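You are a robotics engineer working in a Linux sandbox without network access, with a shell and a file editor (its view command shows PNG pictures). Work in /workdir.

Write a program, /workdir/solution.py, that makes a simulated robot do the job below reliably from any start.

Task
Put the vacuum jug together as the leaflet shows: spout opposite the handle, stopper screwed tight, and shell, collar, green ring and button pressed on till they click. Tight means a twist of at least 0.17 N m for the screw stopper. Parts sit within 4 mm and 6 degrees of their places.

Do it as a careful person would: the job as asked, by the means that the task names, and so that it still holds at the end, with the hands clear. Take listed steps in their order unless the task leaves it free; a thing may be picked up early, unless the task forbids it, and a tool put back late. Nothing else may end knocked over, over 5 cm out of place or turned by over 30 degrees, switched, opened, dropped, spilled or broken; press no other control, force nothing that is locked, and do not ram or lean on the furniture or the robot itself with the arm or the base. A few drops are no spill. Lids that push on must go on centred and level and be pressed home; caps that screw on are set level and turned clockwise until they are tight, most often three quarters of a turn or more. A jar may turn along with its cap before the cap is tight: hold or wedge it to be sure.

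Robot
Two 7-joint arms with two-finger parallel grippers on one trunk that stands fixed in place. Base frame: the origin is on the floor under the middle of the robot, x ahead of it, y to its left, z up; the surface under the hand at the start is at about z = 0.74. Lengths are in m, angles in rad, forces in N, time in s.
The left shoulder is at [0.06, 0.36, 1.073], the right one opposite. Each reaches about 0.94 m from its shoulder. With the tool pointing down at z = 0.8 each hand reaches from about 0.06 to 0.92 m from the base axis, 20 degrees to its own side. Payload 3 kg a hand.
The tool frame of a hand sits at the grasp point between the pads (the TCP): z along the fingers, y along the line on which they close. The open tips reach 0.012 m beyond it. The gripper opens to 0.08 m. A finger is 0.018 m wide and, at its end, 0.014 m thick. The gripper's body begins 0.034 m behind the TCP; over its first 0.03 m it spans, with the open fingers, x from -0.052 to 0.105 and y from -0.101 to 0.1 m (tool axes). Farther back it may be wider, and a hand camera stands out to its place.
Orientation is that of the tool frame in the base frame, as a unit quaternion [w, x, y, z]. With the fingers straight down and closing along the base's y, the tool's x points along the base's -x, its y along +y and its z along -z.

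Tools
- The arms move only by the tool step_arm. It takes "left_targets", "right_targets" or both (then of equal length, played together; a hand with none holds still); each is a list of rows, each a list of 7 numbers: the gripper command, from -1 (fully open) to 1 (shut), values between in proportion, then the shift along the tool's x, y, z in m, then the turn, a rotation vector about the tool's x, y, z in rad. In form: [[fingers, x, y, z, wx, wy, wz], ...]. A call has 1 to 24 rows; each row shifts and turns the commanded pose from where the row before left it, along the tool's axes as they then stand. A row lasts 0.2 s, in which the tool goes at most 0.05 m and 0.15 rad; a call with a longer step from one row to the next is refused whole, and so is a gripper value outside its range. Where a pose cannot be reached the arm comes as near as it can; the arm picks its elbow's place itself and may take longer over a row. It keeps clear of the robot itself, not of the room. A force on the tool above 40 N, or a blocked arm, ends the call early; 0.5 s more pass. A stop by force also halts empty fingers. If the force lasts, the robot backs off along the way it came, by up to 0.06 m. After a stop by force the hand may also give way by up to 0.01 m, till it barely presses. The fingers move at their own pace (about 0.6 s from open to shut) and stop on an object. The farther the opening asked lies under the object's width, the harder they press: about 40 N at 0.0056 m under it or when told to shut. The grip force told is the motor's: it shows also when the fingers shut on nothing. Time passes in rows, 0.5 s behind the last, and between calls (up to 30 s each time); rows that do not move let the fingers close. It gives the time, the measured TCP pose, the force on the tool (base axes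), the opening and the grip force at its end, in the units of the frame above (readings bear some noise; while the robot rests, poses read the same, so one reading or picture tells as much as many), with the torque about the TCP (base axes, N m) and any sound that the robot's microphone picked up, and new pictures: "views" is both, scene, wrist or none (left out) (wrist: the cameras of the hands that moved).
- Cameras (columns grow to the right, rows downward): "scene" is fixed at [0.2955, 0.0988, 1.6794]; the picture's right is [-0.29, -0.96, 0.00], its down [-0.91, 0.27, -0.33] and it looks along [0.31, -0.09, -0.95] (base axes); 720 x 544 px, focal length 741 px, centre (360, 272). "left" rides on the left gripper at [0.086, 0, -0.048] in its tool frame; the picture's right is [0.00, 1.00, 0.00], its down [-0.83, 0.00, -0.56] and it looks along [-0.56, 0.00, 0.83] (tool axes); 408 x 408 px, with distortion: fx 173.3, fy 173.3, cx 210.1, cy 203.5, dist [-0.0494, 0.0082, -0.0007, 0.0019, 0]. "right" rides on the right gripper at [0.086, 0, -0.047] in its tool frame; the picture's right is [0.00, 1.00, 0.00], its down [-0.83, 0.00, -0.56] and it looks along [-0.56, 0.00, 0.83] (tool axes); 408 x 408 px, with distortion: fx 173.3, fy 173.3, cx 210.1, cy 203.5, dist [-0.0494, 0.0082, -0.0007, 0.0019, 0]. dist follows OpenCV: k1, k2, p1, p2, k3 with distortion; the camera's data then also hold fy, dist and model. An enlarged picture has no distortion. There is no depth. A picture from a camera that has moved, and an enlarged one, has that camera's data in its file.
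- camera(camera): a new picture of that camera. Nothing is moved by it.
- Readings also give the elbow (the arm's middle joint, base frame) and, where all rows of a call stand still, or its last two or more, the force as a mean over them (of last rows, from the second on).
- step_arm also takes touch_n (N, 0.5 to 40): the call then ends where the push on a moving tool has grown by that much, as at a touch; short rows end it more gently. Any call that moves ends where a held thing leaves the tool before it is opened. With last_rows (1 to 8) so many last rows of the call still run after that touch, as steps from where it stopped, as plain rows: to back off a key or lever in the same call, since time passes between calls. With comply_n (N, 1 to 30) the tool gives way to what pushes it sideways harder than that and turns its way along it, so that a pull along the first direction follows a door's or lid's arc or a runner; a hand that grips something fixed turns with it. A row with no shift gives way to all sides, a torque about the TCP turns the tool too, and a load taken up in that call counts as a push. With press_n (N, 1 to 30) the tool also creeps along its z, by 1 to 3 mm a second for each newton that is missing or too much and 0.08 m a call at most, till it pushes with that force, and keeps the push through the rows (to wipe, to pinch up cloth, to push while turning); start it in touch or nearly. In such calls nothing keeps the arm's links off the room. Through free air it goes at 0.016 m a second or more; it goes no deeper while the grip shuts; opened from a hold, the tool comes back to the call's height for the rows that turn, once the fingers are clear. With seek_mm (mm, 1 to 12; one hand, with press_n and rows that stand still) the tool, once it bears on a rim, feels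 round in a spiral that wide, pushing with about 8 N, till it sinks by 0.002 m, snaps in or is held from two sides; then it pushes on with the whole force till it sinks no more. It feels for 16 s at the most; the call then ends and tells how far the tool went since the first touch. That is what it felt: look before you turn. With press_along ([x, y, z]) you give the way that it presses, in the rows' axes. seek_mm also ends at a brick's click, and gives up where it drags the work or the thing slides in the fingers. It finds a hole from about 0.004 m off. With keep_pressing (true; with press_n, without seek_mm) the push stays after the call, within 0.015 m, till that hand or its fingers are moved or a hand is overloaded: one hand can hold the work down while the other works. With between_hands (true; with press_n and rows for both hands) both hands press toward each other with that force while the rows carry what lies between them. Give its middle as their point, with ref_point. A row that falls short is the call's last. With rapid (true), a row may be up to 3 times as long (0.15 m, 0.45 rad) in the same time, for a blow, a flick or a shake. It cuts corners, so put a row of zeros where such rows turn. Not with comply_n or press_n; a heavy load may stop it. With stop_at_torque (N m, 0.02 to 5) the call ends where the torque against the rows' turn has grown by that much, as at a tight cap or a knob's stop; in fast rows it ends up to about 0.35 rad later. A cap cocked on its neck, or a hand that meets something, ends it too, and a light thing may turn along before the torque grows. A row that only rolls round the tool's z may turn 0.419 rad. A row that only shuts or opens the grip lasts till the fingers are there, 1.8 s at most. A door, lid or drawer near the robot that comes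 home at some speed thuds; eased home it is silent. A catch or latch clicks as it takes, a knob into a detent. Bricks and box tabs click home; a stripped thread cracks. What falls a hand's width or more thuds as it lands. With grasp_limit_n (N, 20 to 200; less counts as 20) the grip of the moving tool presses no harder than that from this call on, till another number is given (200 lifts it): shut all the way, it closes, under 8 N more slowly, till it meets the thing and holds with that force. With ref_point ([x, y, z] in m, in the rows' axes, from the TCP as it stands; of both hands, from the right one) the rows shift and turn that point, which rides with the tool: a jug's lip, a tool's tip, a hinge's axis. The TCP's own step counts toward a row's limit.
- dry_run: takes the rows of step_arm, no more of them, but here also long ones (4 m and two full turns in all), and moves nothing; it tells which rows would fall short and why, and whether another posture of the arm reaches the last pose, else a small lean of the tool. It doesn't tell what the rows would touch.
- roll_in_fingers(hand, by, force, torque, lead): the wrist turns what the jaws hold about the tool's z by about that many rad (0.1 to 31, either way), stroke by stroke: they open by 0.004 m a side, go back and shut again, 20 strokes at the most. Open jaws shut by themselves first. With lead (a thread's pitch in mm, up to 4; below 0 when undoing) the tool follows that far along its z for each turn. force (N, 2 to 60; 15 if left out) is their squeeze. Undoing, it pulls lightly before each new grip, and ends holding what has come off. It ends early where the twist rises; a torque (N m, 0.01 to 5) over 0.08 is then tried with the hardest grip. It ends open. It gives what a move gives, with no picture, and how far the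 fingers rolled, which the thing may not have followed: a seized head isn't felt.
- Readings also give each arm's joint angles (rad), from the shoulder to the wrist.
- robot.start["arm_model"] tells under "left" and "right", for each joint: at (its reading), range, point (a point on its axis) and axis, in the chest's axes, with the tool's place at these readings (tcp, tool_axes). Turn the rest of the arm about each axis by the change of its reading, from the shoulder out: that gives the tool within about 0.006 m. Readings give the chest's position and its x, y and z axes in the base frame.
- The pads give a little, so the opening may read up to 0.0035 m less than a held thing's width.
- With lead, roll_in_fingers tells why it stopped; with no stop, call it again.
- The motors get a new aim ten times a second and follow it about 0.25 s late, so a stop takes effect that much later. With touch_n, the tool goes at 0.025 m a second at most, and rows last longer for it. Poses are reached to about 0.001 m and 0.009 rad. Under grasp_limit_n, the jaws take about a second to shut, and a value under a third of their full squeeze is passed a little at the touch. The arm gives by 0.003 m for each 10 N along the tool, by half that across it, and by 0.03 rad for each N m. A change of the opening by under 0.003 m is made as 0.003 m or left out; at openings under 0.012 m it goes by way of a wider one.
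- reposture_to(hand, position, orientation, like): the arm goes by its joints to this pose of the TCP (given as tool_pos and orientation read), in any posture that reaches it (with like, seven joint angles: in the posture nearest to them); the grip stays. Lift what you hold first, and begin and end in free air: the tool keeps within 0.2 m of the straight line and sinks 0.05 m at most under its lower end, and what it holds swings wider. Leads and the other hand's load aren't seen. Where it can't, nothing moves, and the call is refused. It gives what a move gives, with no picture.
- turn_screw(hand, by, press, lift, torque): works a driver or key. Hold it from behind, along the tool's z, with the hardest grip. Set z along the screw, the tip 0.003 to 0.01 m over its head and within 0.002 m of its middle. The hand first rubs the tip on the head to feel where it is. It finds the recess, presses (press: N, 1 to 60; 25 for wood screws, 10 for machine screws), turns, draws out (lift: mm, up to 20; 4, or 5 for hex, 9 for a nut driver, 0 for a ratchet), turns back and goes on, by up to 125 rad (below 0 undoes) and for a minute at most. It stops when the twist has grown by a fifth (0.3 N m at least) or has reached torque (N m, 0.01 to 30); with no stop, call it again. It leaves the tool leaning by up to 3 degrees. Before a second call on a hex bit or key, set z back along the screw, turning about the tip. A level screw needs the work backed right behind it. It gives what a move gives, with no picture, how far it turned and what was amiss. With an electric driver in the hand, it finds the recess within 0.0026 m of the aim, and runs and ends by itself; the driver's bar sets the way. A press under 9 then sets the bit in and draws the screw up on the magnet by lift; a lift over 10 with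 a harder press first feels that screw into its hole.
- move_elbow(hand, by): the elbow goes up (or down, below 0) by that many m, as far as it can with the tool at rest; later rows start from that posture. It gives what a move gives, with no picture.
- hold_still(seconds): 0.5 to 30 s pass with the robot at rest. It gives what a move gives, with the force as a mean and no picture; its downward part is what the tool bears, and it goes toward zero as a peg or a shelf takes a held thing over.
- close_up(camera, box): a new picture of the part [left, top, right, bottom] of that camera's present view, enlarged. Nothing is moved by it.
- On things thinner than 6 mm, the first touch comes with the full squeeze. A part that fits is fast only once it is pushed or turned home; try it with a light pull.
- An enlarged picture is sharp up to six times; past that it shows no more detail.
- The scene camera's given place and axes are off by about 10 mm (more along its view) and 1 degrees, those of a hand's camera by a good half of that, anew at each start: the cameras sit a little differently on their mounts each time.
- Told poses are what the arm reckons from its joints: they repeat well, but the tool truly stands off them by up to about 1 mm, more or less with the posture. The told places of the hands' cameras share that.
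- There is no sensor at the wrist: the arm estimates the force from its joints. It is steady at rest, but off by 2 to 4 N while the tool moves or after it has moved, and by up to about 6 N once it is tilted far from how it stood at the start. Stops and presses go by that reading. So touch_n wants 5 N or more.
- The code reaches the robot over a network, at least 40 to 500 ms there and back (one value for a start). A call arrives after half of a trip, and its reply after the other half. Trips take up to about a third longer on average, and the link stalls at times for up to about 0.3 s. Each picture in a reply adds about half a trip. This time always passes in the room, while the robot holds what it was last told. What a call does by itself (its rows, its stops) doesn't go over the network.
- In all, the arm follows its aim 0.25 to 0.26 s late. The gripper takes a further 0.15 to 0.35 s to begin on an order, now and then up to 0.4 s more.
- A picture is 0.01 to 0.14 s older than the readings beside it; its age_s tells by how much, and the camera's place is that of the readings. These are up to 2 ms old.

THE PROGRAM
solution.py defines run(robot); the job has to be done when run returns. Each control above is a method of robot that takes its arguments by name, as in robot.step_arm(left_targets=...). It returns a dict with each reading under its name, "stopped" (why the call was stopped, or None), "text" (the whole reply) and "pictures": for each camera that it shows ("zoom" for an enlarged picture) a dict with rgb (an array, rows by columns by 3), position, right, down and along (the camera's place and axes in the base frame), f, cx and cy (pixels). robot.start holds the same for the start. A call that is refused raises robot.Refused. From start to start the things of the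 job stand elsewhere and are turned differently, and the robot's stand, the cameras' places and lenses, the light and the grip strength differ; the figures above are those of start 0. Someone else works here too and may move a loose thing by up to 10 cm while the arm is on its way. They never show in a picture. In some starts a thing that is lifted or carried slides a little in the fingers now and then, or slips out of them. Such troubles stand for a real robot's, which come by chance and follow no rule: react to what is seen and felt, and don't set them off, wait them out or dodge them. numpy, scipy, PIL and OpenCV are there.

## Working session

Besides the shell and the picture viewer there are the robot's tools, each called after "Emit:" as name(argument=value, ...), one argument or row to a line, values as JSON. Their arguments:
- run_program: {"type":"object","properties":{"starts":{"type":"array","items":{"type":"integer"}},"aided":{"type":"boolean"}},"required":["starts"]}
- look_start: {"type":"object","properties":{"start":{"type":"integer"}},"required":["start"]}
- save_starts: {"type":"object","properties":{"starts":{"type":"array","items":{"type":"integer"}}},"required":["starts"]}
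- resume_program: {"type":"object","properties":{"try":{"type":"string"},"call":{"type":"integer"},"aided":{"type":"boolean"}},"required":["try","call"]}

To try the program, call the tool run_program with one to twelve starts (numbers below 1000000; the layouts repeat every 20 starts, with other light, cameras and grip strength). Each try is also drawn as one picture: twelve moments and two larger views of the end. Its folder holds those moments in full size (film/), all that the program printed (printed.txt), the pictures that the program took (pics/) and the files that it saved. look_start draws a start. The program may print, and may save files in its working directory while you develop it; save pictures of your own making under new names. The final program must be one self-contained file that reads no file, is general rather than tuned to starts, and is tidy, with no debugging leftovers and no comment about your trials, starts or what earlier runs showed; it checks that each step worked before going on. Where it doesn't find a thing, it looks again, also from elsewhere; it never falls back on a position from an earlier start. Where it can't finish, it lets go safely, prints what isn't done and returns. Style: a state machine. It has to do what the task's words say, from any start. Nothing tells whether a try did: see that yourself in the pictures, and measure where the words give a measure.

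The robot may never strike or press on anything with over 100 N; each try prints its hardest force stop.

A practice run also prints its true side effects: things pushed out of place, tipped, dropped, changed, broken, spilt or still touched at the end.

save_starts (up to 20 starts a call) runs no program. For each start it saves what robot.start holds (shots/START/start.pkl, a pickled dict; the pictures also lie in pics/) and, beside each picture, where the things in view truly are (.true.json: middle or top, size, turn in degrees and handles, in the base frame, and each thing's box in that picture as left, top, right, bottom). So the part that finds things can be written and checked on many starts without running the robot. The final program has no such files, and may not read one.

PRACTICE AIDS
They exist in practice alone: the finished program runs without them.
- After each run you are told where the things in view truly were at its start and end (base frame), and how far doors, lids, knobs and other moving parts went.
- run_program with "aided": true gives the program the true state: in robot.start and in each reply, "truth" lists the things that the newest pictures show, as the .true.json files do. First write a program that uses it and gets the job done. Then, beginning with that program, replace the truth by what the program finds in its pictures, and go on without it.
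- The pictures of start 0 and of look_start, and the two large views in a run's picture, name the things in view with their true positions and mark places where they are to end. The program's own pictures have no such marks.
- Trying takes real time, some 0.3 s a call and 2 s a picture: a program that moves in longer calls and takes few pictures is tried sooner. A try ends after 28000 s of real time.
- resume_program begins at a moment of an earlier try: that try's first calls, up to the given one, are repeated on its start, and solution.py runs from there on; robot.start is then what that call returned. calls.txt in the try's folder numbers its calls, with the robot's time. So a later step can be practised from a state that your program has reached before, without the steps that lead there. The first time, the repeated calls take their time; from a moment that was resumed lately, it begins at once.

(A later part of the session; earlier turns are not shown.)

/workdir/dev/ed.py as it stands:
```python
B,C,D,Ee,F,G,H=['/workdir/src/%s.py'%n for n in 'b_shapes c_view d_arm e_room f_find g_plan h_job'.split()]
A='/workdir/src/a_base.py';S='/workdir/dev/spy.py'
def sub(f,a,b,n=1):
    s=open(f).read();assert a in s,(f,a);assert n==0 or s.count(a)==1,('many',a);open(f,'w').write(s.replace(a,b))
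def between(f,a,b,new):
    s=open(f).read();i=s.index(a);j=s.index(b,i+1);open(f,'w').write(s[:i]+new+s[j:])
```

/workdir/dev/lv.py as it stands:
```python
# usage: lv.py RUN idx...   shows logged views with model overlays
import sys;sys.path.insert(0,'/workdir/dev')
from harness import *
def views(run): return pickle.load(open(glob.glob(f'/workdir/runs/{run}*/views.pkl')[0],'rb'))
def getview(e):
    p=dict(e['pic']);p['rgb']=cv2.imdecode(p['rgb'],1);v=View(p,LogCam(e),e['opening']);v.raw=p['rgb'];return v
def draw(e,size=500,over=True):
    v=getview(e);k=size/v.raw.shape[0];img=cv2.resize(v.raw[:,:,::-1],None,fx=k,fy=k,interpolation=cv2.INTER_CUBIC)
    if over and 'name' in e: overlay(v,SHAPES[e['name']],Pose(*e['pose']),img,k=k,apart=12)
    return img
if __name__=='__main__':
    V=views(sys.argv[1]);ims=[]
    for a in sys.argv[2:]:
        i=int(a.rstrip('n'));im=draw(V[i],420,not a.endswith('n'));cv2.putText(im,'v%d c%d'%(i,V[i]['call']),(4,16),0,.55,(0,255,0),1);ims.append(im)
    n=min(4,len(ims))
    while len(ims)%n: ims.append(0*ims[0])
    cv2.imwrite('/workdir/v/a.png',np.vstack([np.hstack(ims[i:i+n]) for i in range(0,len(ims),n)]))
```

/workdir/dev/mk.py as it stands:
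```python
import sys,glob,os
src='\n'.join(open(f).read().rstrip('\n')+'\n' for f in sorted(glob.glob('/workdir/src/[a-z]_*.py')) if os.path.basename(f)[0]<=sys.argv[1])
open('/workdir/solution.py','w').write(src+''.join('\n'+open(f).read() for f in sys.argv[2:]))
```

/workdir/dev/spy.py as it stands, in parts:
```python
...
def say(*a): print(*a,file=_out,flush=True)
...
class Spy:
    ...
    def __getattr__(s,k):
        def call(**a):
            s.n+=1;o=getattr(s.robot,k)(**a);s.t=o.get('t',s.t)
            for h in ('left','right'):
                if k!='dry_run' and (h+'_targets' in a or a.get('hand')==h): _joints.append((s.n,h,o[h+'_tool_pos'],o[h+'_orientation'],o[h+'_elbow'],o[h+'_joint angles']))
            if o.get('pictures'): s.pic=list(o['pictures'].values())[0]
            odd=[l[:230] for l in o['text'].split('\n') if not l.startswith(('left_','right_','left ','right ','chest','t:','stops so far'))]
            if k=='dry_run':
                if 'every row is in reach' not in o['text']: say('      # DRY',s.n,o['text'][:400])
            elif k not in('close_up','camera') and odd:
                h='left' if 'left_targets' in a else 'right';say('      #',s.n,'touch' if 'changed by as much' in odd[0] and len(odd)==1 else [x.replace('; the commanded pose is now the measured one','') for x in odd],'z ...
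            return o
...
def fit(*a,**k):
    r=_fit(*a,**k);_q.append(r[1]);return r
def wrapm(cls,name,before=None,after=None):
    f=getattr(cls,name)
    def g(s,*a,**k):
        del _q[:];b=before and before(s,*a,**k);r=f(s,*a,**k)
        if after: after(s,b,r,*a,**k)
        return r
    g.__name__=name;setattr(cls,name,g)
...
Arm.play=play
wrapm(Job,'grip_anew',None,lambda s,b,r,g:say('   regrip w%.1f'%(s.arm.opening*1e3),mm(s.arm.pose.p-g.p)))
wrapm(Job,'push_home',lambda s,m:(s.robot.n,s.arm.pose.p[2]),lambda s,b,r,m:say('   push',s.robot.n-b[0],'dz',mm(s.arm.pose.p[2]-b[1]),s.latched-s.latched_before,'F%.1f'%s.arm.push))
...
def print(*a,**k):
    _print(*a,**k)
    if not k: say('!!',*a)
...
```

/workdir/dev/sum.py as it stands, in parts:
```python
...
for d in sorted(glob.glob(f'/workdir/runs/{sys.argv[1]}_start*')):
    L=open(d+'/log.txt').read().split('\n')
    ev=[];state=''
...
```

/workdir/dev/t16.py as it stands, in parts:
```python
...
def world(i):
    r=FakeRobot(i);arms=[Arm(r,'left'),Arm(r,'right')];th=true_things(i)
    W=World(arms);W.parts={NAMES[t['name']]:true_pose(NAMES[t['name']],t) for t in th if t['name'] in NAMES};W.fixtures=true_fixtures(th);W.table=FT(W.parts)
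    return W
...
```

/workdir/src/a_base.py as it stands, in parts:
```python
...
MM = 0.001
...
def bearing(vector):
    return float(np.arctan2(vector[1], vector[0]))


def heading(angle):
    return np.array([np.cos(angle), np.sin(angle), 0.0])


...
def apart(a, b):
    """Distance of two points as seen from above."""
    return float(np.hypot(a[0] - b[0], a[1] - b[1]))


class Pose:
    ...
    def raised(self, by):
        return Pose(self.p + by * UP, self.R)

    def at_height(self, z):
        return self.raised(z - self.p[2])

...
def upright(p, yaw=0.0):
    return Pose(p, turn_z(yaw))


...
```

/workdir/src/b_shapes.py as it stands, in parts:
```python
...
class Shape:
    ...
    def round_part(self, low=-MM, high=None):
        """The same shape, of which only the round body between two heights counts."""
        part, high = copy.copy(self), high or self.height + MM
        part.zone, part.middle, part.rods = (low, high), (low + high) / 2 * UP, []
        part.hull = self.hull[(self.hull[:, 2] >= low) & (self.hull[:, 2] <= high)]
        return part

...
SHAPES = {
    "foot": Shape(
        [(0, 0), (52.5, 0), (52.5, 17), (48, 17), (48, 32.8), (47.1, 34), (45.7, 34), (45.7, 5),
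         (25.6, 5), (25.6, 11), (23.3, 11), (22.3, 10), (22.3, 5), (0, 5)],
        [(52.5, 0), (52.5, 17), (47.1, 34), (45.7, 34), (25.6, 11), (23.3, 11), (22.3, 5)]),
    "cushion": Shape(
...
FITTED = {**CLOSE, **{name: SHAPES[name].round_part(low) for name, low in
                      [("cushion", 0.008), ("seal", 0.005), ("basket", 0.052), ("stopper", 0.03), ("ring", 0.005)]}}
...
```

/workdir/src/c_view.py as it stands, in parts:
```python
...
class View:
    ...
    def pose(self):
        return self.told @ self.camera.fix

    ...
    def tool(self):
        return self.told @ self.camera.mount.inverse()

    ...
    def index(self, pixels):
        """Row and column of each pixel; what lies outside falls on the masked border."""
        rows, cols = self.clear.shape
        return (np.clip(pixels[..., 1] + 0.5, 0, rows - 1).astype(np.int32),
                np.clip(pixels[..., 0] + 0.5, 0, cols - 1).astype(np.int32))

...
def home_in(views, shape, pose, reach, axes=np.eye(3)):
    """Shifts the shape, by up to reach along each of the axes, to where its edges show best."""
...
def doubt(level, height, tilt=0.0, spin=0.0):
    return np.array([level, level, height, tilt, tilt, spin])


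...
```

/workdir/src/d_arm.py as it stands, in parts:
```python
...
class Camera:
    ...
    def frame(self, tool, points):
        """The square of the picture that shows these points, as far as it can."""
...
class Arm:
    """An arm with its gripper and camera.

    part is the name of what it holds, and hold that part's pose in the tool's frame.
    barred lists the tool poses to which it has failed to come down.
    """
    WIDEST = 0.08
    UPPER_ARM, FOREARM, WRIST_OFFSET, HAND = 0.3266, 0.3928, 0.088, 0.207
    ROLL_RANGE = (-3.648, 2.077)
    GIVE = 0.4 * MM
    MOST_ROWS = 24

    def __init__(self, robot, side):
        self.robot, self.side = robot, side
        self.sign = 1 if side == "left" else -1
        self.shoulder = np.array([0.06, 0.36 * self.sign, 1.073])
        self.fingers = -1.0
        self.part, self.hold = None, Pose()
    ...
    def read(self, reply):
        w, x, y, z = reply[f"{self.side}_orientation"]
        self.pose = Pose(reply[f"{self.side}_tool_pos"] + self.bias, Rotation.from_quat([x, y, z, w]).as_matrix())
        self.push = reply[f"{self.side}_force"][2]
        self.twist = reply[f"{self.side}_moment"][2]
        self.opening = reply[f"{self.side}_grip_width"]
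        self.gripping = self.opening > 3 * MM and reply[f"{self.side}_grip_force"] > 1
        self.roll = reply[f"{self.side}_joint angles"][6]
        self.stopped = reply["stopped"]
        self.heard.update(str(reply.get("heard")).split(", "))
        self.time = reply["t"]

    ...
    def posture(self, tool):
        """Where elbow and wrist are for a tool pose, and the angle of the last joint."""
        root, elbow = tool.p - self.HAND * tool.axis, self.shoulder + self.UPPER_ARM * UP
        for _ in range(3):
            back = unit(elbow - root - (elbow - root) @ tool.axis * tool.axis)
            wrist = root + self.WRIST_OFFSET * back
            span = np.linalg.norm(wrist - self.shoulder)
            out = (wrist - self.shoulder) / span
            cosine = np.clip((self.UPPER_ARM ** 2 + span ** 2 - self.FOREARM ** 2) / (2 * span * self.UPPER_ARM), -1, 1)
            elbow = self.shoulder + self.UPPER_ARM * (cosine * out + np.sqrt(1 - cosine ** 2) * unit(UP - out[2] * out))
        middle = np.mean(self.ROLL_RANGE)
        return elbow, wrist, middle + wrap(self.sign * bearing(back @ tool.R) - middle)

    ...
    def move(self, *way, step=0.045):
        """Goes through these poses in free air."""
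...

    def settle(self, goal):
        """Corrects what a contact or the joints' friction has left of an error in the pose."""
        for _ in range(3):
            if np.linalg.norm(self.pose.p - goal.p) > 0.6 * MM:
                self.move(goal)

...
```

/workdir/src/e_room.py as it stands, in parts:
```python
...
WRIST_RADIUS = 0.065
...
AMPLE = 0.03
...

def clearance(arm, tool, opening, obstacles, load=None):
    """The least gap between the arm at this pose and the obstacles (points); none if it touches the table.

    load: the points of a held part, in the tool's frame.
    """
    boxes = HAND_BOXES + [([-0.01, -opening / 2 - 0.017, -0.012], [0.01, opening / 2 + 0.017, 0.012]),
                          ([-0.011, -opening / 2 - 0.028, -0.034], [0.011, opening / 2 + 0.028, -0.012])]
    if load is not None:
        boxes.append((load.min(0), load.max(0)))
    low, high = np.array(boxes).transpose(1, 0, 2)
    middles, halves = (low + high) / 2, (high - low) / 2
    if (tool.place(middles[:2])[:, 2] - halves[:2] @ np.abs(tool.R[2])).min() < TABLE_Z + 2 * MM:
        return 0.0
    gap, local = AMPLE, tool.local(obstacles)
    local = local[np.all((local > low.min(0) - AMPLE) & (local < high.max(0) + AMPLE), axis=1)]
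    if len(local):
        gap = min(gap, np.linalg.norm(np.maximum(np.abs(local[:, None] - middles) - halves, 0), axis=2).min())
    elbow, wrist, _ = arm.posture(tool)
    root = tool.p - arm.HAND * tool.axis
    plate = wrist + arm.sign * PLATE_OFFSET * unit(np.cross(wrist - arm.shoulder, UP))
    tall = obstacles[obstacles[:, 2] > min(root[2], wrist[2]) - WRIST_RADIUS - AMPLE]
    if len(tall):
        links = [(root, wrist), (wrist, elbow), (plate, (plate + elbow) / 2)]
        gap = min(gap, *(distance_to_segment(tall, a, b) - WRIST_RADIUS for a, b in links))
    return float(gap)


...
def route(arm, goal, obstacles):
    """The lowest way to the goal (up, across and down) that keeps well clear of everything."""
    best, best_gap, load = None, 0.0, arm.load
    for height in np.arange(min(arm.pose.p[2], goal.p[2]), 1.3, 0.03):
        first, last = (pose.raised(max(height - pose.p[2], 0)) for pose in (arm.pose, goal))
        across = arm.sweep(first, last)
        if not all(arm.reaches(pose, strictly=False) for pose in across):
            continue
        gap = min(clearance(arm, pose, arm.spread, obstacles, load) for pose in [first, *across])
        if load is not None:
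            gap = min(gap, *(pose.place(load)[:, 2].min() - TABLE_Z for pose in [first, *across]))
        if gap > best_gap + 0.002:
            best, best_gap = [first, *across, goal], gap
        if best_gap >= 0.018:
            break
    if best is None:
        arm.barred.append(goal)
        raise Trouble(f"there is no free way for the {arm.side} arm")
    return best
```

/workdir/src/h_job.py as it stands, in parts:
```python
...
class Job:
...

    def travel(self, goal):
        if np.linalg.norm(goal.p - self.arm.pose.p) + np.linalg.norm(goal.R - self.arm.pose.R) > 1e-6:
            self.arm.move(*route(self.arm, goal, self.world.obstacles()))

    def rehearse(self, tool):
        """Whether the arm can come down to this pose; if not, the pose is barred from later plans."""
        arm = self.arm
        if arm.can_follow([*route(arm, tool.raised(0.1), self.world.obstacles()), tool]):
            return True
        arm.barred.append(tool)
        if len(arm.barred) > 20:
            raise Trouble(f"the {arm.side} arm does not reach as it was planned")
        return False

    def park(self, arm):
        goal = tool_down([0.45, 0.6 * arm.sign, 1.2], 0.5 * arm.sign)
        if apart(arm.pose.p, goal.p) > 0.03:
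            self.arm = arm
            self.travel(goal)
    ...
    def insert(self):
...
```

```bash
cd /workdir; cat > /tmp/e.py <<'E'
import sys;sys.path.insert(0,'dev')
from ed import *
sub(D,'''        self.roll = reply[f"{self.side}_joint angles"][6]
''','''        self.joints = reply[f"{self.side}_joint angles"]
        self.elbow = np.array(reply[f"{self.side}_elbow"])
''')
sub(D,'''        """Where elbow and wrist are for a tool pose, and the angle of the last joint."""''','''        """Where the raised elbow and the wrist are for a tool pose, and the angle of the last joint."""''')
sub(D,'''    def settle(self, goal):''','''    def raise_elbow(self):
        """Brings the elbow, which wanders on long moves, back up. Tells whether the shoulder allowed it."""
        if np.linalg.norm(self.elbow - self.posture(self.pose)[0]) > 0.03:
            self.read(self.robot.move_elbow(hand=self.side, by=0.3))
        return np.linalg.norm(self.elbow - self.posture(self.pose)[0]) < 0.06 and abs(self.joints[2]) < 1.0

    def unwind(self):
        """Goes, by the joints and in free air, to the plain posture for the present pose."""
        elbow, wrist, roll = self.posture(self.pose)
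        swing, upper = bearing(wrist - self.shoulder), elbow - self.shoulder
        lean = np.arctan2(upper @ heading(swing), upper[2]) - self.ELBOW_SET
        like = [-self.sign * swing, lean, 0.0, self.joints[3], 0.0, self.joints[5], roll]
        x, y, z, w = Rotation.from_matrix(self.pose.R).as_quat().tolist()
        self.read(self.robot.reposture_to(hand=self.side, position=self.pose.p.tolist(), orientation=[w, x, y, z],
                                          like=[float(angle) for angle in like]))

    def settle(self, goal):''')
sub(D,"    ROLL_RANGE = (-3.648, 2.077)\n","    ELBOW_SET = 0.255\n    ROLL_RANGE = (-3.648, 2.077)\n")
sub(Ee,"def clearance(arm, tool, opening, obstacles, load=None):","def clearance(arm, tool, opening, obstacles, load=None, stray=0.0):")
sub(Ee,"    load: the points of a held part, in the tool's frame.\n","    load: the points of a held part, in the tool's frame. stray: how far the forearm may be off its course.\n")
sub(Ee,"- WRIST_RADIUS - AMPLE]","- WRIST_RADIUS - stray - AMPLE]")
sub(Ee,"a, b) - WRIST_RADIUS for","a, b) - WRIST_RADIUS - stray for")
sub(Ee,'''    """The lowest way to the goal (up, across and down) that keeps well clear of everything."""
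    best, best_gap, load = None, 0.0, arm.load
''','''    """The lowest way up and across to over the goal that keeps well clear of everything."""
    best, best_gap, load = None, 0.0, arm.load
    stray = min(0.2 * apart(arm.pose.p, goal.p), 0.04)
''')
sub(Ee,"obstacles, load) for pose in [first, *across])","obstacles, load, stray) for pose in [first, *across])")
sub(Ee,"[first, *across, goal], gap","[first, *across], gap")
between(H,"    def travel(self, goal):","    def rehearse(",'''    def travel(self, goal):
        """Goes up, across and down to the goal, and comes down only with the elbow where the plans have it."""
        arm, obstacles = self.arm, self.world.obstacles()
        way = route(arm, goal, obstacles)
        if apart(arm.pose.p, goal.p) < 0.11 and np.linalg.norm(goal.R - arm.pose.R) < 0.5:
            return arm.move(*way, goal)
        arm.move(*way)
        if not arm.raise_elbow():
            free_air = Pose(arm.shoulder + 0.45 * heading(bearing(goal.p - arm.shoulder)), goal.R).at_height(1.23)
            arm.move(*route(arm, free_air, obstacles), free_air)
            arm.unwind()
            way = route(arm, goal, obstacles)
            arm.move(*way)
            arm.raise_elbow()
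        if way[-1].p[2] > goal.p[2] + MM:
            arm.move(goal)

''')
sub(H,"self.world.obstacles()), tool]):","self.world.obstacles()), tool.raised(0.1), tool]):")
sub(S,"wrapm(Job,'grip_anew'","wrapm(Arm,'unwind',None,lambda s,b,r:say('   UNWIND',s.side,s.pose.p,np.round(s.joints,2)))\nwrapm(Job,'grip_anew'")
sub(S,"if k=='dry_run':","if k=='move_elbow': pass\n            elif k=='dry_run':")
E
python3 /tmp/e.py; grep -n "\.roll\b" src/*.py dev/spy.py; python3 dev/mk.py h; cd dev; cat > x16.py <<'E'
from lv import *
BORE=copy.copy(SHAPES['seal']);BORE.rims=np.array([(14.5,14),(14.5,0)])*MM;BORE=BORE.round_part()
for d in sorted(glob.glob('/workdir/runs/04[568]_start*')):
    try: V=pickle.load(open(d+'/views.pkl','rb'))
    except: continue
    I=[i for i,e in enumerate(V) if e.get('name')=='collar' and e['held'] and e['held'][0]=='basket'];out=[]
    for i in I[::2]:
        vs=[getview(V[i]),getview(V[i+1])];g=Pose(*V[i]['pose']);sh=FITTED['collar']
        c,q=fit(vs,sh,home_in(vs,sh,g,[.003,.003,.002]),doubt(MM,MM))
        s0=upright(c.p).raised(.009)
        s,qs=fit(vs[:1],BORE,home_in(vs[:1],BORE,s0,[.002,.002,0]),doubt(MM,0))
        out.append('%s q%.2f'%(((s.p-s0.p)[:2]*1e3).round(1),qs))
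    L=open(d+'/log.txt').read();seg=L[L.index('basket',L.index('aim c',L.rindex('approach c',0,L.index('basket right fits gap') if 0 else len(L)) if 0 else 0)):]
    import re
    m=re.search(r'aim c\d+ t\d+ basket.*?(inspect|recover)',L,re.S).group(0)
    print(d[-12:],out,re.findall(r'lined \[[^\]]*\]',m),m.count('touch'))
E
python3 x16.py
```

```text
src/b_shapes.py:81:        for (r0, z0), (r1, z1) in zip(self.outline, np.roll(self.outline, -1, 0)):
/045_start83 ['[0.3 1. ] q0.83'] ['lined [-0.3  0.1 -0.2]'] 0
/045_start92 ['[ 1.2 -0. ] q0.80'] ['lined [-0.3 -0.3 -0.3]'] 0
/045_start93 ['[ 0.8 -0.2] q0.86'] ['lined [ 0.   0.1 -0.3]'] 0
/045_start96 ['[-0.4 -0.4] q0.93'] ['lined [-0.   0.1 -0. ]'] 0
/046_start80 ['[1.1 1.4] q0.86'] ['lined [ 0.4 -0.2  0.1]'] 0
/046_start84 ['[-0.1 -0.6] q0.92'] ['lined [-0.2 -0.1 -0.6]'] 0
/046_start85 ['[0.9 0.2] q0.90'] ['lined [ 0.2 -0.2  0.2]'] 0
/046_start87 ['[0.7 0.3] q0.91'] ['lined [ 0.2 -0.   0.2]'] 0
/046_start88 ['[ 0.9 -0.5] q0.84'] ['lined [-0.2  0.2  0.4]'] 0
/046_start91 ['[0.4 0.9] q0.92'] ['lined [-0.   0.   0.1]'] 0
/046_start94 ['[-0.   1.1] q0.94'] ['lined [-0.1 -0.1  0.3]'] 0
/046_start95 ['[-0.5 -1.7] q0.74'] ['lined [ 0.1 -0.2  0.2]'] 0
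/046_start97 ['[-1.1  0.4] q0.91'] ['lined [ 0.1 -0.   0. ]'] 0
/046_start99 ['[0.1 0.3] q0.92'] ['lined [ 0.5  0.3 -0.2]'] 0
048_start108 ['[0.6 1.4] q0.92', '[ 0.1 -0.5] q0.95', '[ 0.2 -0.6] q0.96', '[-0.1 -0.4] q0.95'] ['lined [ 0.2  0.  -0.1]'] 4
/048_start86 ['[ 1.6 -0.8] q0.88'] ['lined [-0.1  0.  -0. ]'] 0
/048_start98 ['[1.1 0.7] q0.96'] ['lined [-0.3  0.   0.3]'] 0
```

```bash
cd /workdir; ls; wc -l src/*.py; ls runs 2>/dev/null | tail -5; ls dev
```

```text
dev
log.txt
pics
runs
shots
solution.py
src
src_old
start0
v
  121 src/a_base.py
  163 src/b_shapes.py
  241 src/c_view.py
  215 src/d_arm.py
  102 src/e_room.py
  152 src/f_find.py
  229 src/g_plan.py
  583 src/h_job.py
 1806 total
047_start88
048_start108
048_start86
048_start98
049_start88
ed.py
exp1.py
harness.py
load.py
lv.py
m008.npy
mk.py
o0.txt
o1.txt
r1.py
r2.py
r3.py
r4.py
r5.py
sheet.py
show.py
spy.py
st.py
sum.py
survey_prog.py
t1.py
t10.py
t11.py
t12.py
t13.py
t14.py
t15.py
t16.py
t17.py
t2.py
t3.py
t4.py
t5.py
t6.py
t7.py
t8.py
t9.py
vis0.py
x1.py
x10.py
x11.py
x12.py
x13.py
x14.py
x15.py
x16.py
x2.py
x3.py
x4.py
x5.py
x6.py
x7.py
x8.py
x9.py
xlib.py
```

```bash
cd /workdir; cat src/a_base.py src/b_shapes.py src/c_view.py
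```

```text
"""Assembles the vacuum jug.

The parts are found with the hand cameras by matching their known shapes. A state
machine then takes them through the leaflet's steps and checks each one.
Lengths are in m and angles in rad, save for the outlines of the parts (mm).
"""
import copy
import itertools
from collections import Counter, namedtuple

import cv2
import numpy as np
from scipy.optimize import least_squares
from scipy.spatial import cKDTree
from scipy.spatial.transform import Rotation

MM = 0.001
TABLE_Z = 0.74
UP = np.array([0.0, 0.0, 1.0])


class Trouble(Exception):
    """A step cannot go on as it was planned."""


# ---------------------------------------------------------------- geometry

def turn(vector):
    return Rotation.from_rotvec(vector).as_matrix()


def turn_z(angle):
    return turn(angle * UP)


def turn_of(matrix):
    return Rotation.from_matrix(matrix).as_rotvec()


def unit(vector):
    return vector / np.maximum(np.linalg.norm(vector, axis=-1, keepdims=True), 1e-12)


def wrap(angle):
    return (angle + np.pi) % (2 * np.pi) - np.pi


def bearing(vector):
    return float(np.arctan2(vector[1], vector[0]))


def heading(angle):
    return np.array([np.cos(angle), np.sin(angle), 0.0])


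def angles(count):
    return np.arange(count) * 2 * np.pi / count


def turn_between(a, b):
    """The least turn that takes direction a to direction b."""
    normal = np.cross(a, b)
    return turn(unit(normal) * np.arctan2(np.linalg.norm(normal), a @ b))


def apart(a, b):
    """Distance of two points as seen from above."""
    return float(np.hypot(a[0] - b[0], a[1] - b[1]))


class Pose:
    def __init__(self, p=(0, 0, 0), R=np.eye(3)):
        self.p = np.array(p, float)
        self.R = np.array(R, float)

    def __matmul__(self, other):
        return Pose(self.p + self.R @ other.p, self.R @ other.R)

    def inverse(self):
        return Pose(-self.R.T @ self.p, self.R.T)

    def place(self, points):
        return np.asarray(points) @ self.R.T + self.p

    def local(self, points):
        return (np.asarray(points) - self.p) @ self.R

    def raised(self, by):
        return Pose(self.p + by * UP, self.R)

    def at_height(self, z):
        return self.raised(z - self.p[2])

    def turned(self, by):
        return Pose(self.p, self.R @ turn_z(by))

    @property
    def axis(self):
        return self.R[:, 2]

    @property
    def yaw(self):
        return bearing(self.R[:, 0])

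    @property
    def tilt(self):
        return float(np.arccos(np.clip(self.axis[2], -1, 1)))


def upright(p, yaw=0.0):
    return Pose(p, turn_z(yaw))


def tool_down(p, yaw, pitch=0.0):
    """Tool pose with the fingers down and the hand camera facing along yaw."""
    return Pose(p, turn_z(yaw) @ np.diag([-1.0, 1.0, -1.0]) @ turn([0, pitch, 0]))



def facing(tool):
    return bearing(tool.R[:, 1]) - np.pi / 2

# ---------------------------------------------------------------- the parts

def line(a, b, spacing):
    count = int(np.linalg.norm(b - a) / spacing)
    return a + (np.arange(count)[:, None] + 0.5) / max(count, 1) * (b - a)


def straight(a, b, spacing):
    """Points and tangents of a straight edge."""
    points = line(a, b, spacing)
    return points, np.tile(unit(b - a), (len(points), 1))


def circle(r, z, spacing):
    """Points and tangents of a level circle."""
    around = angles(max(8, int(2 * np.pi * r / spacing)))
    c, s = np.cos(around), np.sin(around)
    return np.c_[r * c, r * s, z + 0 * c], np.c_[-s, c, 0 * c]


class Shape:
    """A solid of revolution, perhaps with a handle or a spout.

    outline: the closed section, anticlockwise in (radius, height).
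    rims: the circles of the outline that show as edges.
    bends: smooth circles of it, which show only against the background.
    rods: (from, to, radius) of what stands out from the side; a bare edge has radius 0.
    """
    CELL = 0.25 * MM

    def __init__(self, outline, rims, bends=(), rods=()):
        self.outline = np.array(outline) * MM
        self.rims = np.array(rims) * MM
        self.bends = [outline.index(bend) for bend in bends]
        self.rods = [(np.array(a) * MM, np.array(b) * MM, r * MM) for a, b, r in rods]
        self.radius, self.height = self.outline.max(0)
        self.span = np.hypot(self.radius, self.height / 2)
        self.middle = self.height / 2 * UP
        solid = np.zeros((int(self.height / self.CELL) + 5, int(self.radius / self.CELL) + 4), np.uint8)
        cv2.fillPoly(solid, [np.round(self.outline / self.CELL + [0, 2]).astype(np.int32)], 1)
        self.solid = cv2.erode(solid, np.ones((3, 3), np.uint8)).astype(bool)
        self.hull = np.vstack([circle(r, z, 6 * MM)[0] for r, z in self.outline])
        skin = [point for a, b in zip(self.outline, self.outline[1:]) if b[1] >= a[1] for point in line(a, b, 12 * MM)]
        self.cloud = np.vstack([self.hull, *(circle(r, z, 7 * MM)[0] for r, z in skin),
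                                *(line(a, b, 7 * MM) + r * side for a, b, r in self.rods
                                  for side in np.vstack([np.eye(3), -np.eye(3)]))])
        self.zone, self.body = (-1.0, 1.0), True

    def round_part(self, low=-MM, high=None):
        """The same shape, of which only the round body between two heights counts."""
        part, high = copy.copy(self), high or self.height + MM
        part.zone, part.middle, part.rods = (low, high), (low + high) / 2 * UP, []
        part.hull = self.hull[(self.hull[:, 2] >= low) & (self.hull[:, 2] <= high)]
        return part

    def rods_alone(self, count=None):
        part = copy.copy(self)
        part.body, part.rods = False, self.rods[:count]
        return part

    @property
    def extent(self):
        return self.cloud if self.rods else self.hull

    def hidden(self, points, eye):
        steps = np.r_[0.6, 1.1, np.arange(1.8, 2 * self.span / MM, 1.3)] * MM
        rays = points[:, None] + unit(eye - points)[:, None] * steps[:, None]
        rows = np.clip(rays[..., 2] / self.CELL + 2.5, 0, self.solid.shape[0] - 1).astype(int)
        cols = np.hypot(rays[..., 0], rays[..., 1]) / self.CELL + 0.5
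        return self.solid[rows, np.minimum(cols, self.solid.shape[1] - 1).astype(int)].any(1)

    def body_edges(self, eye, spacing):
        lines = [circle(r, z, spacing) for r, z in self.rims]
        for i in self.bends:
            points, tangents = circle(*self.outline[i], spacing)
            out = np.cross(tangents, UP)
            front = [((dz * out - dr * UP) * (eye - points)).sum(1) > 0
                     for dr, dz in np.diff(self.outline[i - 1:i + 2], axis=0)]
            lines.append((points[front[0] != front[1]], tangents[front[0] != front[1]]))
        for (r0, z0), (r1, z1) in zip(self.outline, np.roll(self.outline, -1, 0)):
            if z1 - z0 < 4 * MM or r0 == r1 == 0:
                continue
            cosine = (r0 + (r1 - r0) / (z1 - z0) * (eye[2] - z0)) / max(np.hypot(*eye[:2]), 1e-6)
            if abs(cosine) < 0.98:
                for side in (-1, 1):
                    out = heading(bearing(eye) + side * np.arccos(cosine))
                    lines.append(straight(*[r0 * out + z0 * UP, r1 * out + z1 * UP][::side], spacing))
        return lines

    def edges(self, eye, spacing):
        """Points, tangents and edge numbers of what an eye (own frame) sees of the shape."""
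        lines = self.body_edges(eye, spacing) if self.body else []
        for a, b, r in self.rods:
            out = r * unit(np.cross(b - a, eye - a))
            lines.append(straight(a + out, b + out, spacing))
            if r:
                lines.append(straight(b - out, a - out, spacing))
        points, tangents = (np.vstack(part) for part in zip(*lines))
        numbers = np.concatenate([np.full(len(edge[0]), i) for i, edge in enumerate(lines)])
        seen = (points[:, 2] >= self.zone[0]) & (points[:, 2] <= self.zone[1])
        seen[seen] = ~self.hidden(points[seen], eye)
        return points[seen], tangents[seen], numbers[seen]


HANDLE = [(-53, 0, 128), (-81, 0, 127), (-90, 0, 118), (-93, 0, 85), (-87, 0, 47), (-77, 0, 39), (-53, 0, 36)]
SPOUT = [(27.5, -12.6, 46.8), (50.2, -4.0, 47.8), (50.2, 4.0, 47.8), (27.5, 12.6, 46.8)]

SHAPES = {
    "foot": Shape(
        [(0, 0), (52.5, 0), (52.5, 17), (48, 17), (48, 32.8), (47.1, 34), (45.7, 34), (45.7, 5),
         (25.6, 5), (25.6, 11), (23.3, 11), (22.3, 10), (22.3, 5), (0, 5)],
        [(52.5, 0), (52.5, 17), (47.1, 34), (45.7, 34), (25.6, 11), (23.3, 11), (22.3, 5)]),
    "cushion": Shape(
        [(0, 0), (20.8, 0), (21.6, 1), (21.6, 15), (20.8, 16), (0, 16)],
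        [(21.6, 1), (20.8, 16)], [(21.6, 15)]),
    "liner": Shape(
        [(0, 0), (39, 0), (43, 5), (43, 111), (40, 120), (33, 131), (22, 142), (22, 164), (18, 164),
         (18, 140), (40, 112), (40, 6), (0, 6)],
        [(43, 5), (22, 142), (22, 164), (18, 164)], [(43, 111), (40, 120), (33, 131)]),
    "shell": Shape(
        [(52.5, 0), (52.5, 126), (45, 143), (26, 154), (26, 167), (25, 168), (22.8, 168),
         (22.8, 151), (42, 140), (48.5, 125), (48.5, 0)],
        [(52.5, 0), (48.5, 0), (26, 167), (25, 168), (22.8, 168)],
        [(52.5, 126), (45, 143)], [(a, b, 7.5) for a, b in zip(HANDLE, HANDLE[1:])]),
    "seal": Shape(
        [(14.5, 0), (17.3, 0), (17.3, 6), (24.6, 6), (24.6, 13), (23.7, 14), (14.5, 14)],
        [(24.6, 6), (24.6, 13), (23.7, 14), (14.5, 14)]),
    "collar": Shape(
        [(26.6, 0), (30, 0), (30, 45.5), (28.7, 47), (21.4, 47), (20.2, 45.9), (20.2, 25), (26.6, 25)],
        [(30, 0), (28.7, 47), (21.4, 47), (20.2, 45.9), (20.2, 25)],
        [(30, 45.5)], [(a, b, 0) for a, b in zip(SPOUT, SPOUT[1:])]),
    "basket": Shape(
        [(0, 0), (12, 0), (14, 2), (14, 50), (19.25, 50), (19.25, 53), (4, 53), (4, 81.5), (2.8, 83), (0, 83)],
        [(14, 2), (19.25, 50), (19.25, 53), (2.8, 83)]),
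    "stopper": Shape(
        [(7, 0), (18, 0), (19.2, 1.5), (19.2, 18.5), (25.2, 18.5), (25.2, 35), (24, 36), (16, 36),
         (16, 43), (15.1, 44), (9.55, 44), (9.55, 34), (0, 34), (0, 20), (7, 20)],
        [(19.2, 1.5), (25.2, 18.5), (24, 36), (16, 36), (16, 43), (15.1, 44), (9.55, 44)]),
    "ring": Shape(
        [(16.5, 0), (23.5, 0), (23.5, 9.5), (22.1, 11), (16.5, 11)],
        [(23.5, 0), (16.5, 0), (23.5, 9.5), (22.1, 11), (16.5, 11)]),
    "button": Shape(
        [(0, 0), (8, 0), (9, 1.2), (9, 9.2), (14, 9.2), (14, 19), (8, 21), (0, 21.6)],
        [(14, 9.2), (14, 19)]),
}

# What is measured of a part from close by: while it is loose, and once it is in the jug.
CLOSE = {name: shape.round_part({"liner": 0.145, "shell": 0.155}.get(name, -MM)) for name, shape in SHAPES.items()}
FITTED = {**CLOSE, **{name: SHAPES[name].round_part(low) for name, low in
                      [("cushion", 0.008), ("seal", 0.005), ("basket", 0.052), ("stopper", 0.03), ("ring", 0.005)]}}
POINTERS = {"shell": SHAPES["shell"].rods_alone(1), "collar": SHAPES["collar"].rods_alone()}
SKIRT = SHAPES["shell"].round_part(high=0.05)

LEAFLET_CORNERS = [(0, -210, 0), (0, 210, 0), (134, 210, 265), (134, -210, 265)]
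LEAFLET = Shape([(0, 0), (1, 0), (1, 1), (0, 1)], [],
                rods=[(LEAFLET_CORNERS[i - 1], LEAFLET_CORNERS[i], 0) for i in range(4)])
LEAFLET.hull = np.array(LEAFLET_CORNERS + [(193, -210, 0), (193, 210, 0)]) * MM
LEAFLET.cloud = np.vstack([line(point, point + [0, 0.42, 0], 0.012) for point in line(*LEAFLET.hull[[0, 3]], 0.012)])


def top(name, pose):
    return pose.place(SHAPES[name].height * UP)

# ---------------------------------------------------------------- pictures

def box_corners(xs, ys, zs):
    return np.array(list(itertools.product(xs, ys, zs)))


class View:
    """A picture of a hand camera. Its pose follows the camera's calibration."""
    BINS = 8

    def __init__(self, picture, camera, opening):
        self.camera = camera
        axes = np.column_stack([picture["right"], picture["down"], picture["along"]])
        self.told = Pose(picture["position"], Rotation.from_matrix(axes).as_matrix())
        self.f = picture["f"]
        self.centre = np.array([picture["cx"], picture["cy"]])
        self.dist = np.array(picture.get("dist", np.zeros(5)))
        self.tone = cv2.GaussianBlur(np.sqrt(picture["rgb"].astype(np.float32) + 6), (0, 0), 0.8)
        self.faint = 0.06 + 2.0 * float(np.percentile(np.linalg.norm(self.slopes()[0], axis=2), 40))
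        self.maps = {}
        self.clear = np.ones(self.tone.shape[:2], np.uint8)
        self.clear[[0, 1, -2, -1], :] = self.clear[:, [0, 1, -2, -1]] = 0
        self.hide_gripper(opening)

    @property
    def pose(self):
        return self.told @ self.camera.fix

    @property
    def tool(self):
        return self.told @ self.camera.mount.inverse()

    def slopes(self):
        return cv2.Sobel(self.tone, -1, 1, 0) / 8, cv2.Sobel(self.tone, -1, 0, 1) / 8

    def project(self, points, pose=None):
        v = (pose or self.pose).local(points)
        xy = v[..., :2] / np.maximum(v[..., 2:], 1e-3)
        if self.dist.any():
            k1, k2, p1, p2, _ = self.dist
            x, y = xy[..., 0], xy[..., 1]
            r2 = np.minimum(x * x + y * y, 4.0)
            gain = 1 + r2 * (k1 + k2 * r2) + 2 * (p1 * y + p2 * x)
            xy = np.stack([x * gain + p2 * r2, y * gain + p1 * r2], -1)
        return xy * self.f + self.centre

    def on_plane(self, pixels, z):
        """Where the rays through these pixels meet the level plane at height z."""
        xy = (np.asarray(pixels, float).reshape(-1, 1, 2) - self.centre) / self.f
        xy = cv2.undistortPoints(xy, np.eye(3), self.dist)[:, 0]
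        pose = self.pose
        rays = np.c_[xy, np.ones(len(xy))] @ pose.R.T
        return pose.p + rays * ((z - pose.p[2]) / np.minimum(rays[:, 2:], -1e-3))

    def pixel_size(self, point):
        return max(self.pose.local(point)[2], 0.01) / self.f

    def index(self, pixels):
        """Row and column of each pixel; what lies outside falls on the masked border."""
        rows, cols = self.clear.shape
        return (np.clip(pixels[..., 1] + 0.5, 0, rows - 1).astype(np.int32),
                np.clip(pixels[..., 0] + 0.5, 0, cols - 1).astype(np.int32))

    def hide(self, points):
        """Leaves out of all matching what the convex body with these points covers."""
        pixels = np.clip(self.project(points), -4000, 4000).astype(np.int32)
        hull = cv2.convexHull(pixels)
        cv2.fillConvexPoly(self.clear, hull, 0)
        cv2.polylines(self.clear, [hull], True, 0, 5)

    def hide_gripper(self, opening):
        tool, half = self.tool, opening / 2
        for side in (-1, 1):
            tip = box_corners([-0.0095, 0.0095], [half, half + 0.016], [-0.008, 0.0125])
            root = box_corners([-0.011, 0.011], [half + 0.008, half + 0.028], [-0.036])
            self.hide(tool.place(tip * [1, side, 1]))
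            self.hide(tool.place(np.vstack([tip[::2], root]) * [1, side, 1]))
        self.hide(tool.place(box_corners([-0.02, 0.022], [-0.1, 0.1], [-0.033, -0.06])))

    def colours(self, points):
        """Hue (degrees), saturation and value at these points, and which of them are in view."""
        at = self.index(self.project(points))
        return cv2.cvtColor(self.tone[at][None] ** 2 / 261, cv2.COLOR_RGB2HSV)[0], self.clear[at] > 0

    def edge_map(self, slack):
        """How plainly an edge of each direction passes within slack pixels of each pixel."""
        slack = int(round(slack))
        if slack not in self.maps:
            right, down = self.slopes()
            across = [np.linalg.norm(float(np.cos(a)) * down - float(np.sin(a)) * right, axis=2) for a in angles(self.BINS) / 2]
            disc = cv2.getStructuringElement(cv2.MORPH_ELLIPSE, (2 * (slack // 2) + 1,) * 2)
            layers = []
            for k, strength in enumerate(across):
                excess = np.maximum(strength - across[(k + self.BINS // 2) % self.BINS] - 0.3 * self.faint, 0)
                layer = cv2.dilate(excess / (excess + 1.5 * self.faint), disc)
                layers.append((255 * cv2.GaussianBlur(layer, (0, 0), 0.3 + 0.4 * slack)).astype(np.uint8))
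            self.maps[slack] = np.array(layers)
        return self.maps[slack]

    def edges_of(self, shape, pose, pixels_apart):
        """The shape's edges in the base frame, with their pixels and directions in the picture."""
        spacing = max(pixels_apart * self.pixel_size(pose.place(shape.middle)), 0.8 * MM)
        points, tangents, numbers = shape.edges(pose.local(self.pose.p), spacing)
        pixels = self.project(pose.place(points))
        along = unit(self.project(pose.place(points + 0.1 * MM * tangents)) - pixels)
        return pose.place(points), pixels, along, numbers

    def agreement(self, shape, pose, shifts, step, pixels_apart):
        """For each shift of the shape: how well its edges show, and how much of it is in view."""
        points, _, along, _ = self.edges_of(shape, pose, pixels_apart)
        bins = np.round(np.arctan2(along[:, 1], along[:, 0]) * self.BINS / np.pi).astype(int) % self.BINS
        rows, cols = self.index(self.project(points + shifts[:, None]))
        clear = self.clear[rows, cols]
        shown = self.edge_map(step / self.pixel_size(pose.place(shape.middle)))[bins, rows, cols]
        count = clear.sum(1)
        return (shown * clear).sum(1) / 255 / np.maximum(count, 1), count / max(len(points), 1)

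    def nearest_edges(self, pixels, along, reach):
        """Distance to the likeliest edge across each model point, and how plain that edge is."""
        normals = along[:, ::-1] * [1, -1]
        offsets = np.arange(-2 * reach - 2, 2 * reach + 2.1, 0.5)
        band = 0
        for slide in (-2, 0, 2):
            at = (pixels + slide * along)[:, None] + offsets[:, None] * normals[:, None]
            band = band + cv2.remap(self.tone, at.astype(np.float32), None, cv2.INTER_CUBIC,
                                    borderMode=cv2.BORDER_REPLICATE) / 3
        slope = np.linalg.norm(np.gradient(band, 0.5, axis=1), axis=2)
        left, mid, right = slope[:, :-2], slope[:, 1:-1], slope[:, 2:]
        plain = mid / (mid + self.faint) * ((mid >= left) & (mid > right) & (mid > 0.5 * self.faint))
        best = (plain ** 2 * np.exp(-0.5 * (offsets[1:-1] / reach) ** 2)).argmax(1)
        at = np.arange(len(best)), best
        bend = np.minimum(left[at] - 2 * mid[at] + right[at], -1e-9)
        return normals, offsets[1:-1][best] + 0.25 * np.clip((left[at] - right[at]) / bend, -2, 2), plain[at]


def grid(step, reach):
    counts = np.round(np.asarray(reach) / step).astype(int)
    return np.stack(np.meshgrid(*(np.arange(-n, n + 1) for n in counts), indexing="ij"), -1).reshape(-1, 3) * step


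def agreement(views, shape, pose, shifts, step, pixels_apart):
    """Agreement over several views; a shape that is hardly in view counts for little."""
    total, weight = 0, 0.1 * len(views)
    for view in views:
        shown, share = view.agreement(shape, pose, shifts, step, pixels_apart)
        total, weight = total + shown * share, weight + share
    return total / weight


def best_match(views, shape, poses, shifts, step, pixels_apart=6):
    scores = [agreement(views, shape, pose, shifts, step, pixels_apart) for pose in poses]
    i, j = np.unravel_index(np.argmax(scores), (len(poses), len(shifts)))
    return Pose(poses[i].p + shifts[j], poses[i].R), scores[i][j]


def home_in(views, shape, pose, reach, axes=np.eye(3)):
    """Shifts the shape, by up to reach along each of the axes, to where its edges show best."""
    finest = 2 * min(view.pixel_size(pose.place(shape.middle)) for view in views)
    step = max(max(reach) / 8, finest)
    while True:
        pose, _ = best_match(views, shape, [pose], grid(step, reach) @ axes.T, step, 14)
        if step < 1.5 * finest:
            return pose
        reach, step = np.minimum(2 * step, reach), step / 2


def fit(views, shape, start, doubt, frame=None):
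    """Fits the shape's edges to the views and tells what share of them is really there.

    doubt: how far the pose may be from the start, along and about the axes of the frame.
    Every edge may lie a little wider or narrower than the model has it.
    """
    frame = frame or Pose(start.p)
    pose, twist = start, np.zeros(6)
    for reach in (3.0, 2.0, 1.5, 1.2):
        slopes, gaps, plain, groups, slop = [], [], [], [], []
        for view in views:
            points, pixels, along, numbers = view.edges_of(shape, pose, 5)
            keep = view.clear[view.index(pixels)] > 0
            if keep.sum() < 10:
                continue
            points, pixels, along = points[keep], pixels[keep], along[keep]
            normals, gap, strength = view.nearest_edges(pixels, along, reach)
            moves = [*frame.R.T, *(np.cross(axis, points - frame.p) for axis in frame.R.T)]
            slopes.append(np.array([((view.project(points + 1e-5 * move) - pixels) * normals).sum(1) / 1e-5
                                    for move in moves]).T)
            gaps.append(gap)
            plain.append(strength)
            _, group = np.unique(numbers[keep], return_inverse=True)
            groups.append(group + len(slop))
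            slop += [0.2 + 0.05 * MM / view.pixel_size(pose.place(shape.middle))] * (group.max() + 1)
        if not gaps:
            return start, 0.0
        gaps, plain = np.concatenate(gaps), np.concatenate(plain)
        design = np.hstack([np.vstack(slopes), np.eye(len(slop))[np.concatenate(groups)]])
        ridge = 1 / np.maximum(np.r_[doubt, slop], 1e-6) ** 2
        left = gaps
        for scale in (reach, reach / 2, 0.6, 0.6):
            weight = plain ** 2 / (1 + (left / scale) ** 2) ** 2 / 0.6 ** 2
            change = np.linalg.solve(design.T @ (design * weight[:, None]) + np.diag(ridge),
                                     design.T @ (weight * gaps) - ridge * np.r_[twist, np.zeros(len(slop))])
            left = gaps - design @ change
        twist += change[:6]
        pose = frame @ Pose(twist[:3], turn(twist[3:])) @ frame.inverse() @ start
    return pose, float(np.mean((plain > 0.45) * np.exp(-(left / 0.9) ** 2)))


def doubt(level, height, tilt=0.0, spin=0.0):
    return np.array([level, level, height, tilt, tilt, spin])


def turned_to_fit(views, shape, pose, reach):
    """An upright shell or collar, turned by up to reach to where its handle or spout shows."""
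    rods, step = shape.rods_alone(), max(reach / 30, 0.015)
    poses = [pose.turned(by) for by in np.arange(-reach, reach, step)]
    pose, _ = best_match(views, rods, poses, np.zeros((1, 3)), 0.03 * step, 3)
    return fit(views, rods, pose, doubt(0, 0, 0, step), pose)


def calibrate(camera, views, foot):
    """Corrects the camera's place on the hand so that all its views show the foot in one place.

    Returns that place and the number of views that agree on it.
    """
    shape = SHAPES["foot"]
    for reach, tilt in ((0.028, 0.015), (0.006, 0.004), (0.001, 0.001)):
        found = [fit([view], shape, home_in([view], shape, foot, [reach] * 3), doubt(reach, reach, tilt))
                 for view in views]
        rays = np.array([view.pose.local(pose.place(shape.middle)) for view, (pose, _) in zip(views, found)])
        weights = np.array([quality for _, quality in found]) ** 2 / (0.1 * MM + reach / 30)

        def misses(x):
            fix, middle = Pose(x[:3], turn(x[3:6])), [x[6], x[7], TABLE_Z + shape.middle[2]]
            miss = np.array([(view.told @ fix).local(middle) for view in views]) - rays
            return miss - 0.9 * (miss * unit(rays)).sum(1, keepdims=True) * unit(rays)

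        x = least_squares(lambda x: np.r_[x[:6] / 0.012, (misses(x) * weights[:, None]).ravel()],
                          np.r_[camera.fix.p, turn_of(camera.fix.R), foot.p[:2]], x_scale=MM, loss="soft_l1").x
        camera.fix, foot = Pose(x[:3], turn(x[3:6])), upright([x[6], x[7], TABLE_Z])
    return foot, sum(quality > 0.45 and np.linalg.norm(miss) < MM for (_, quality), miss in zip(found, misses(x)))
```

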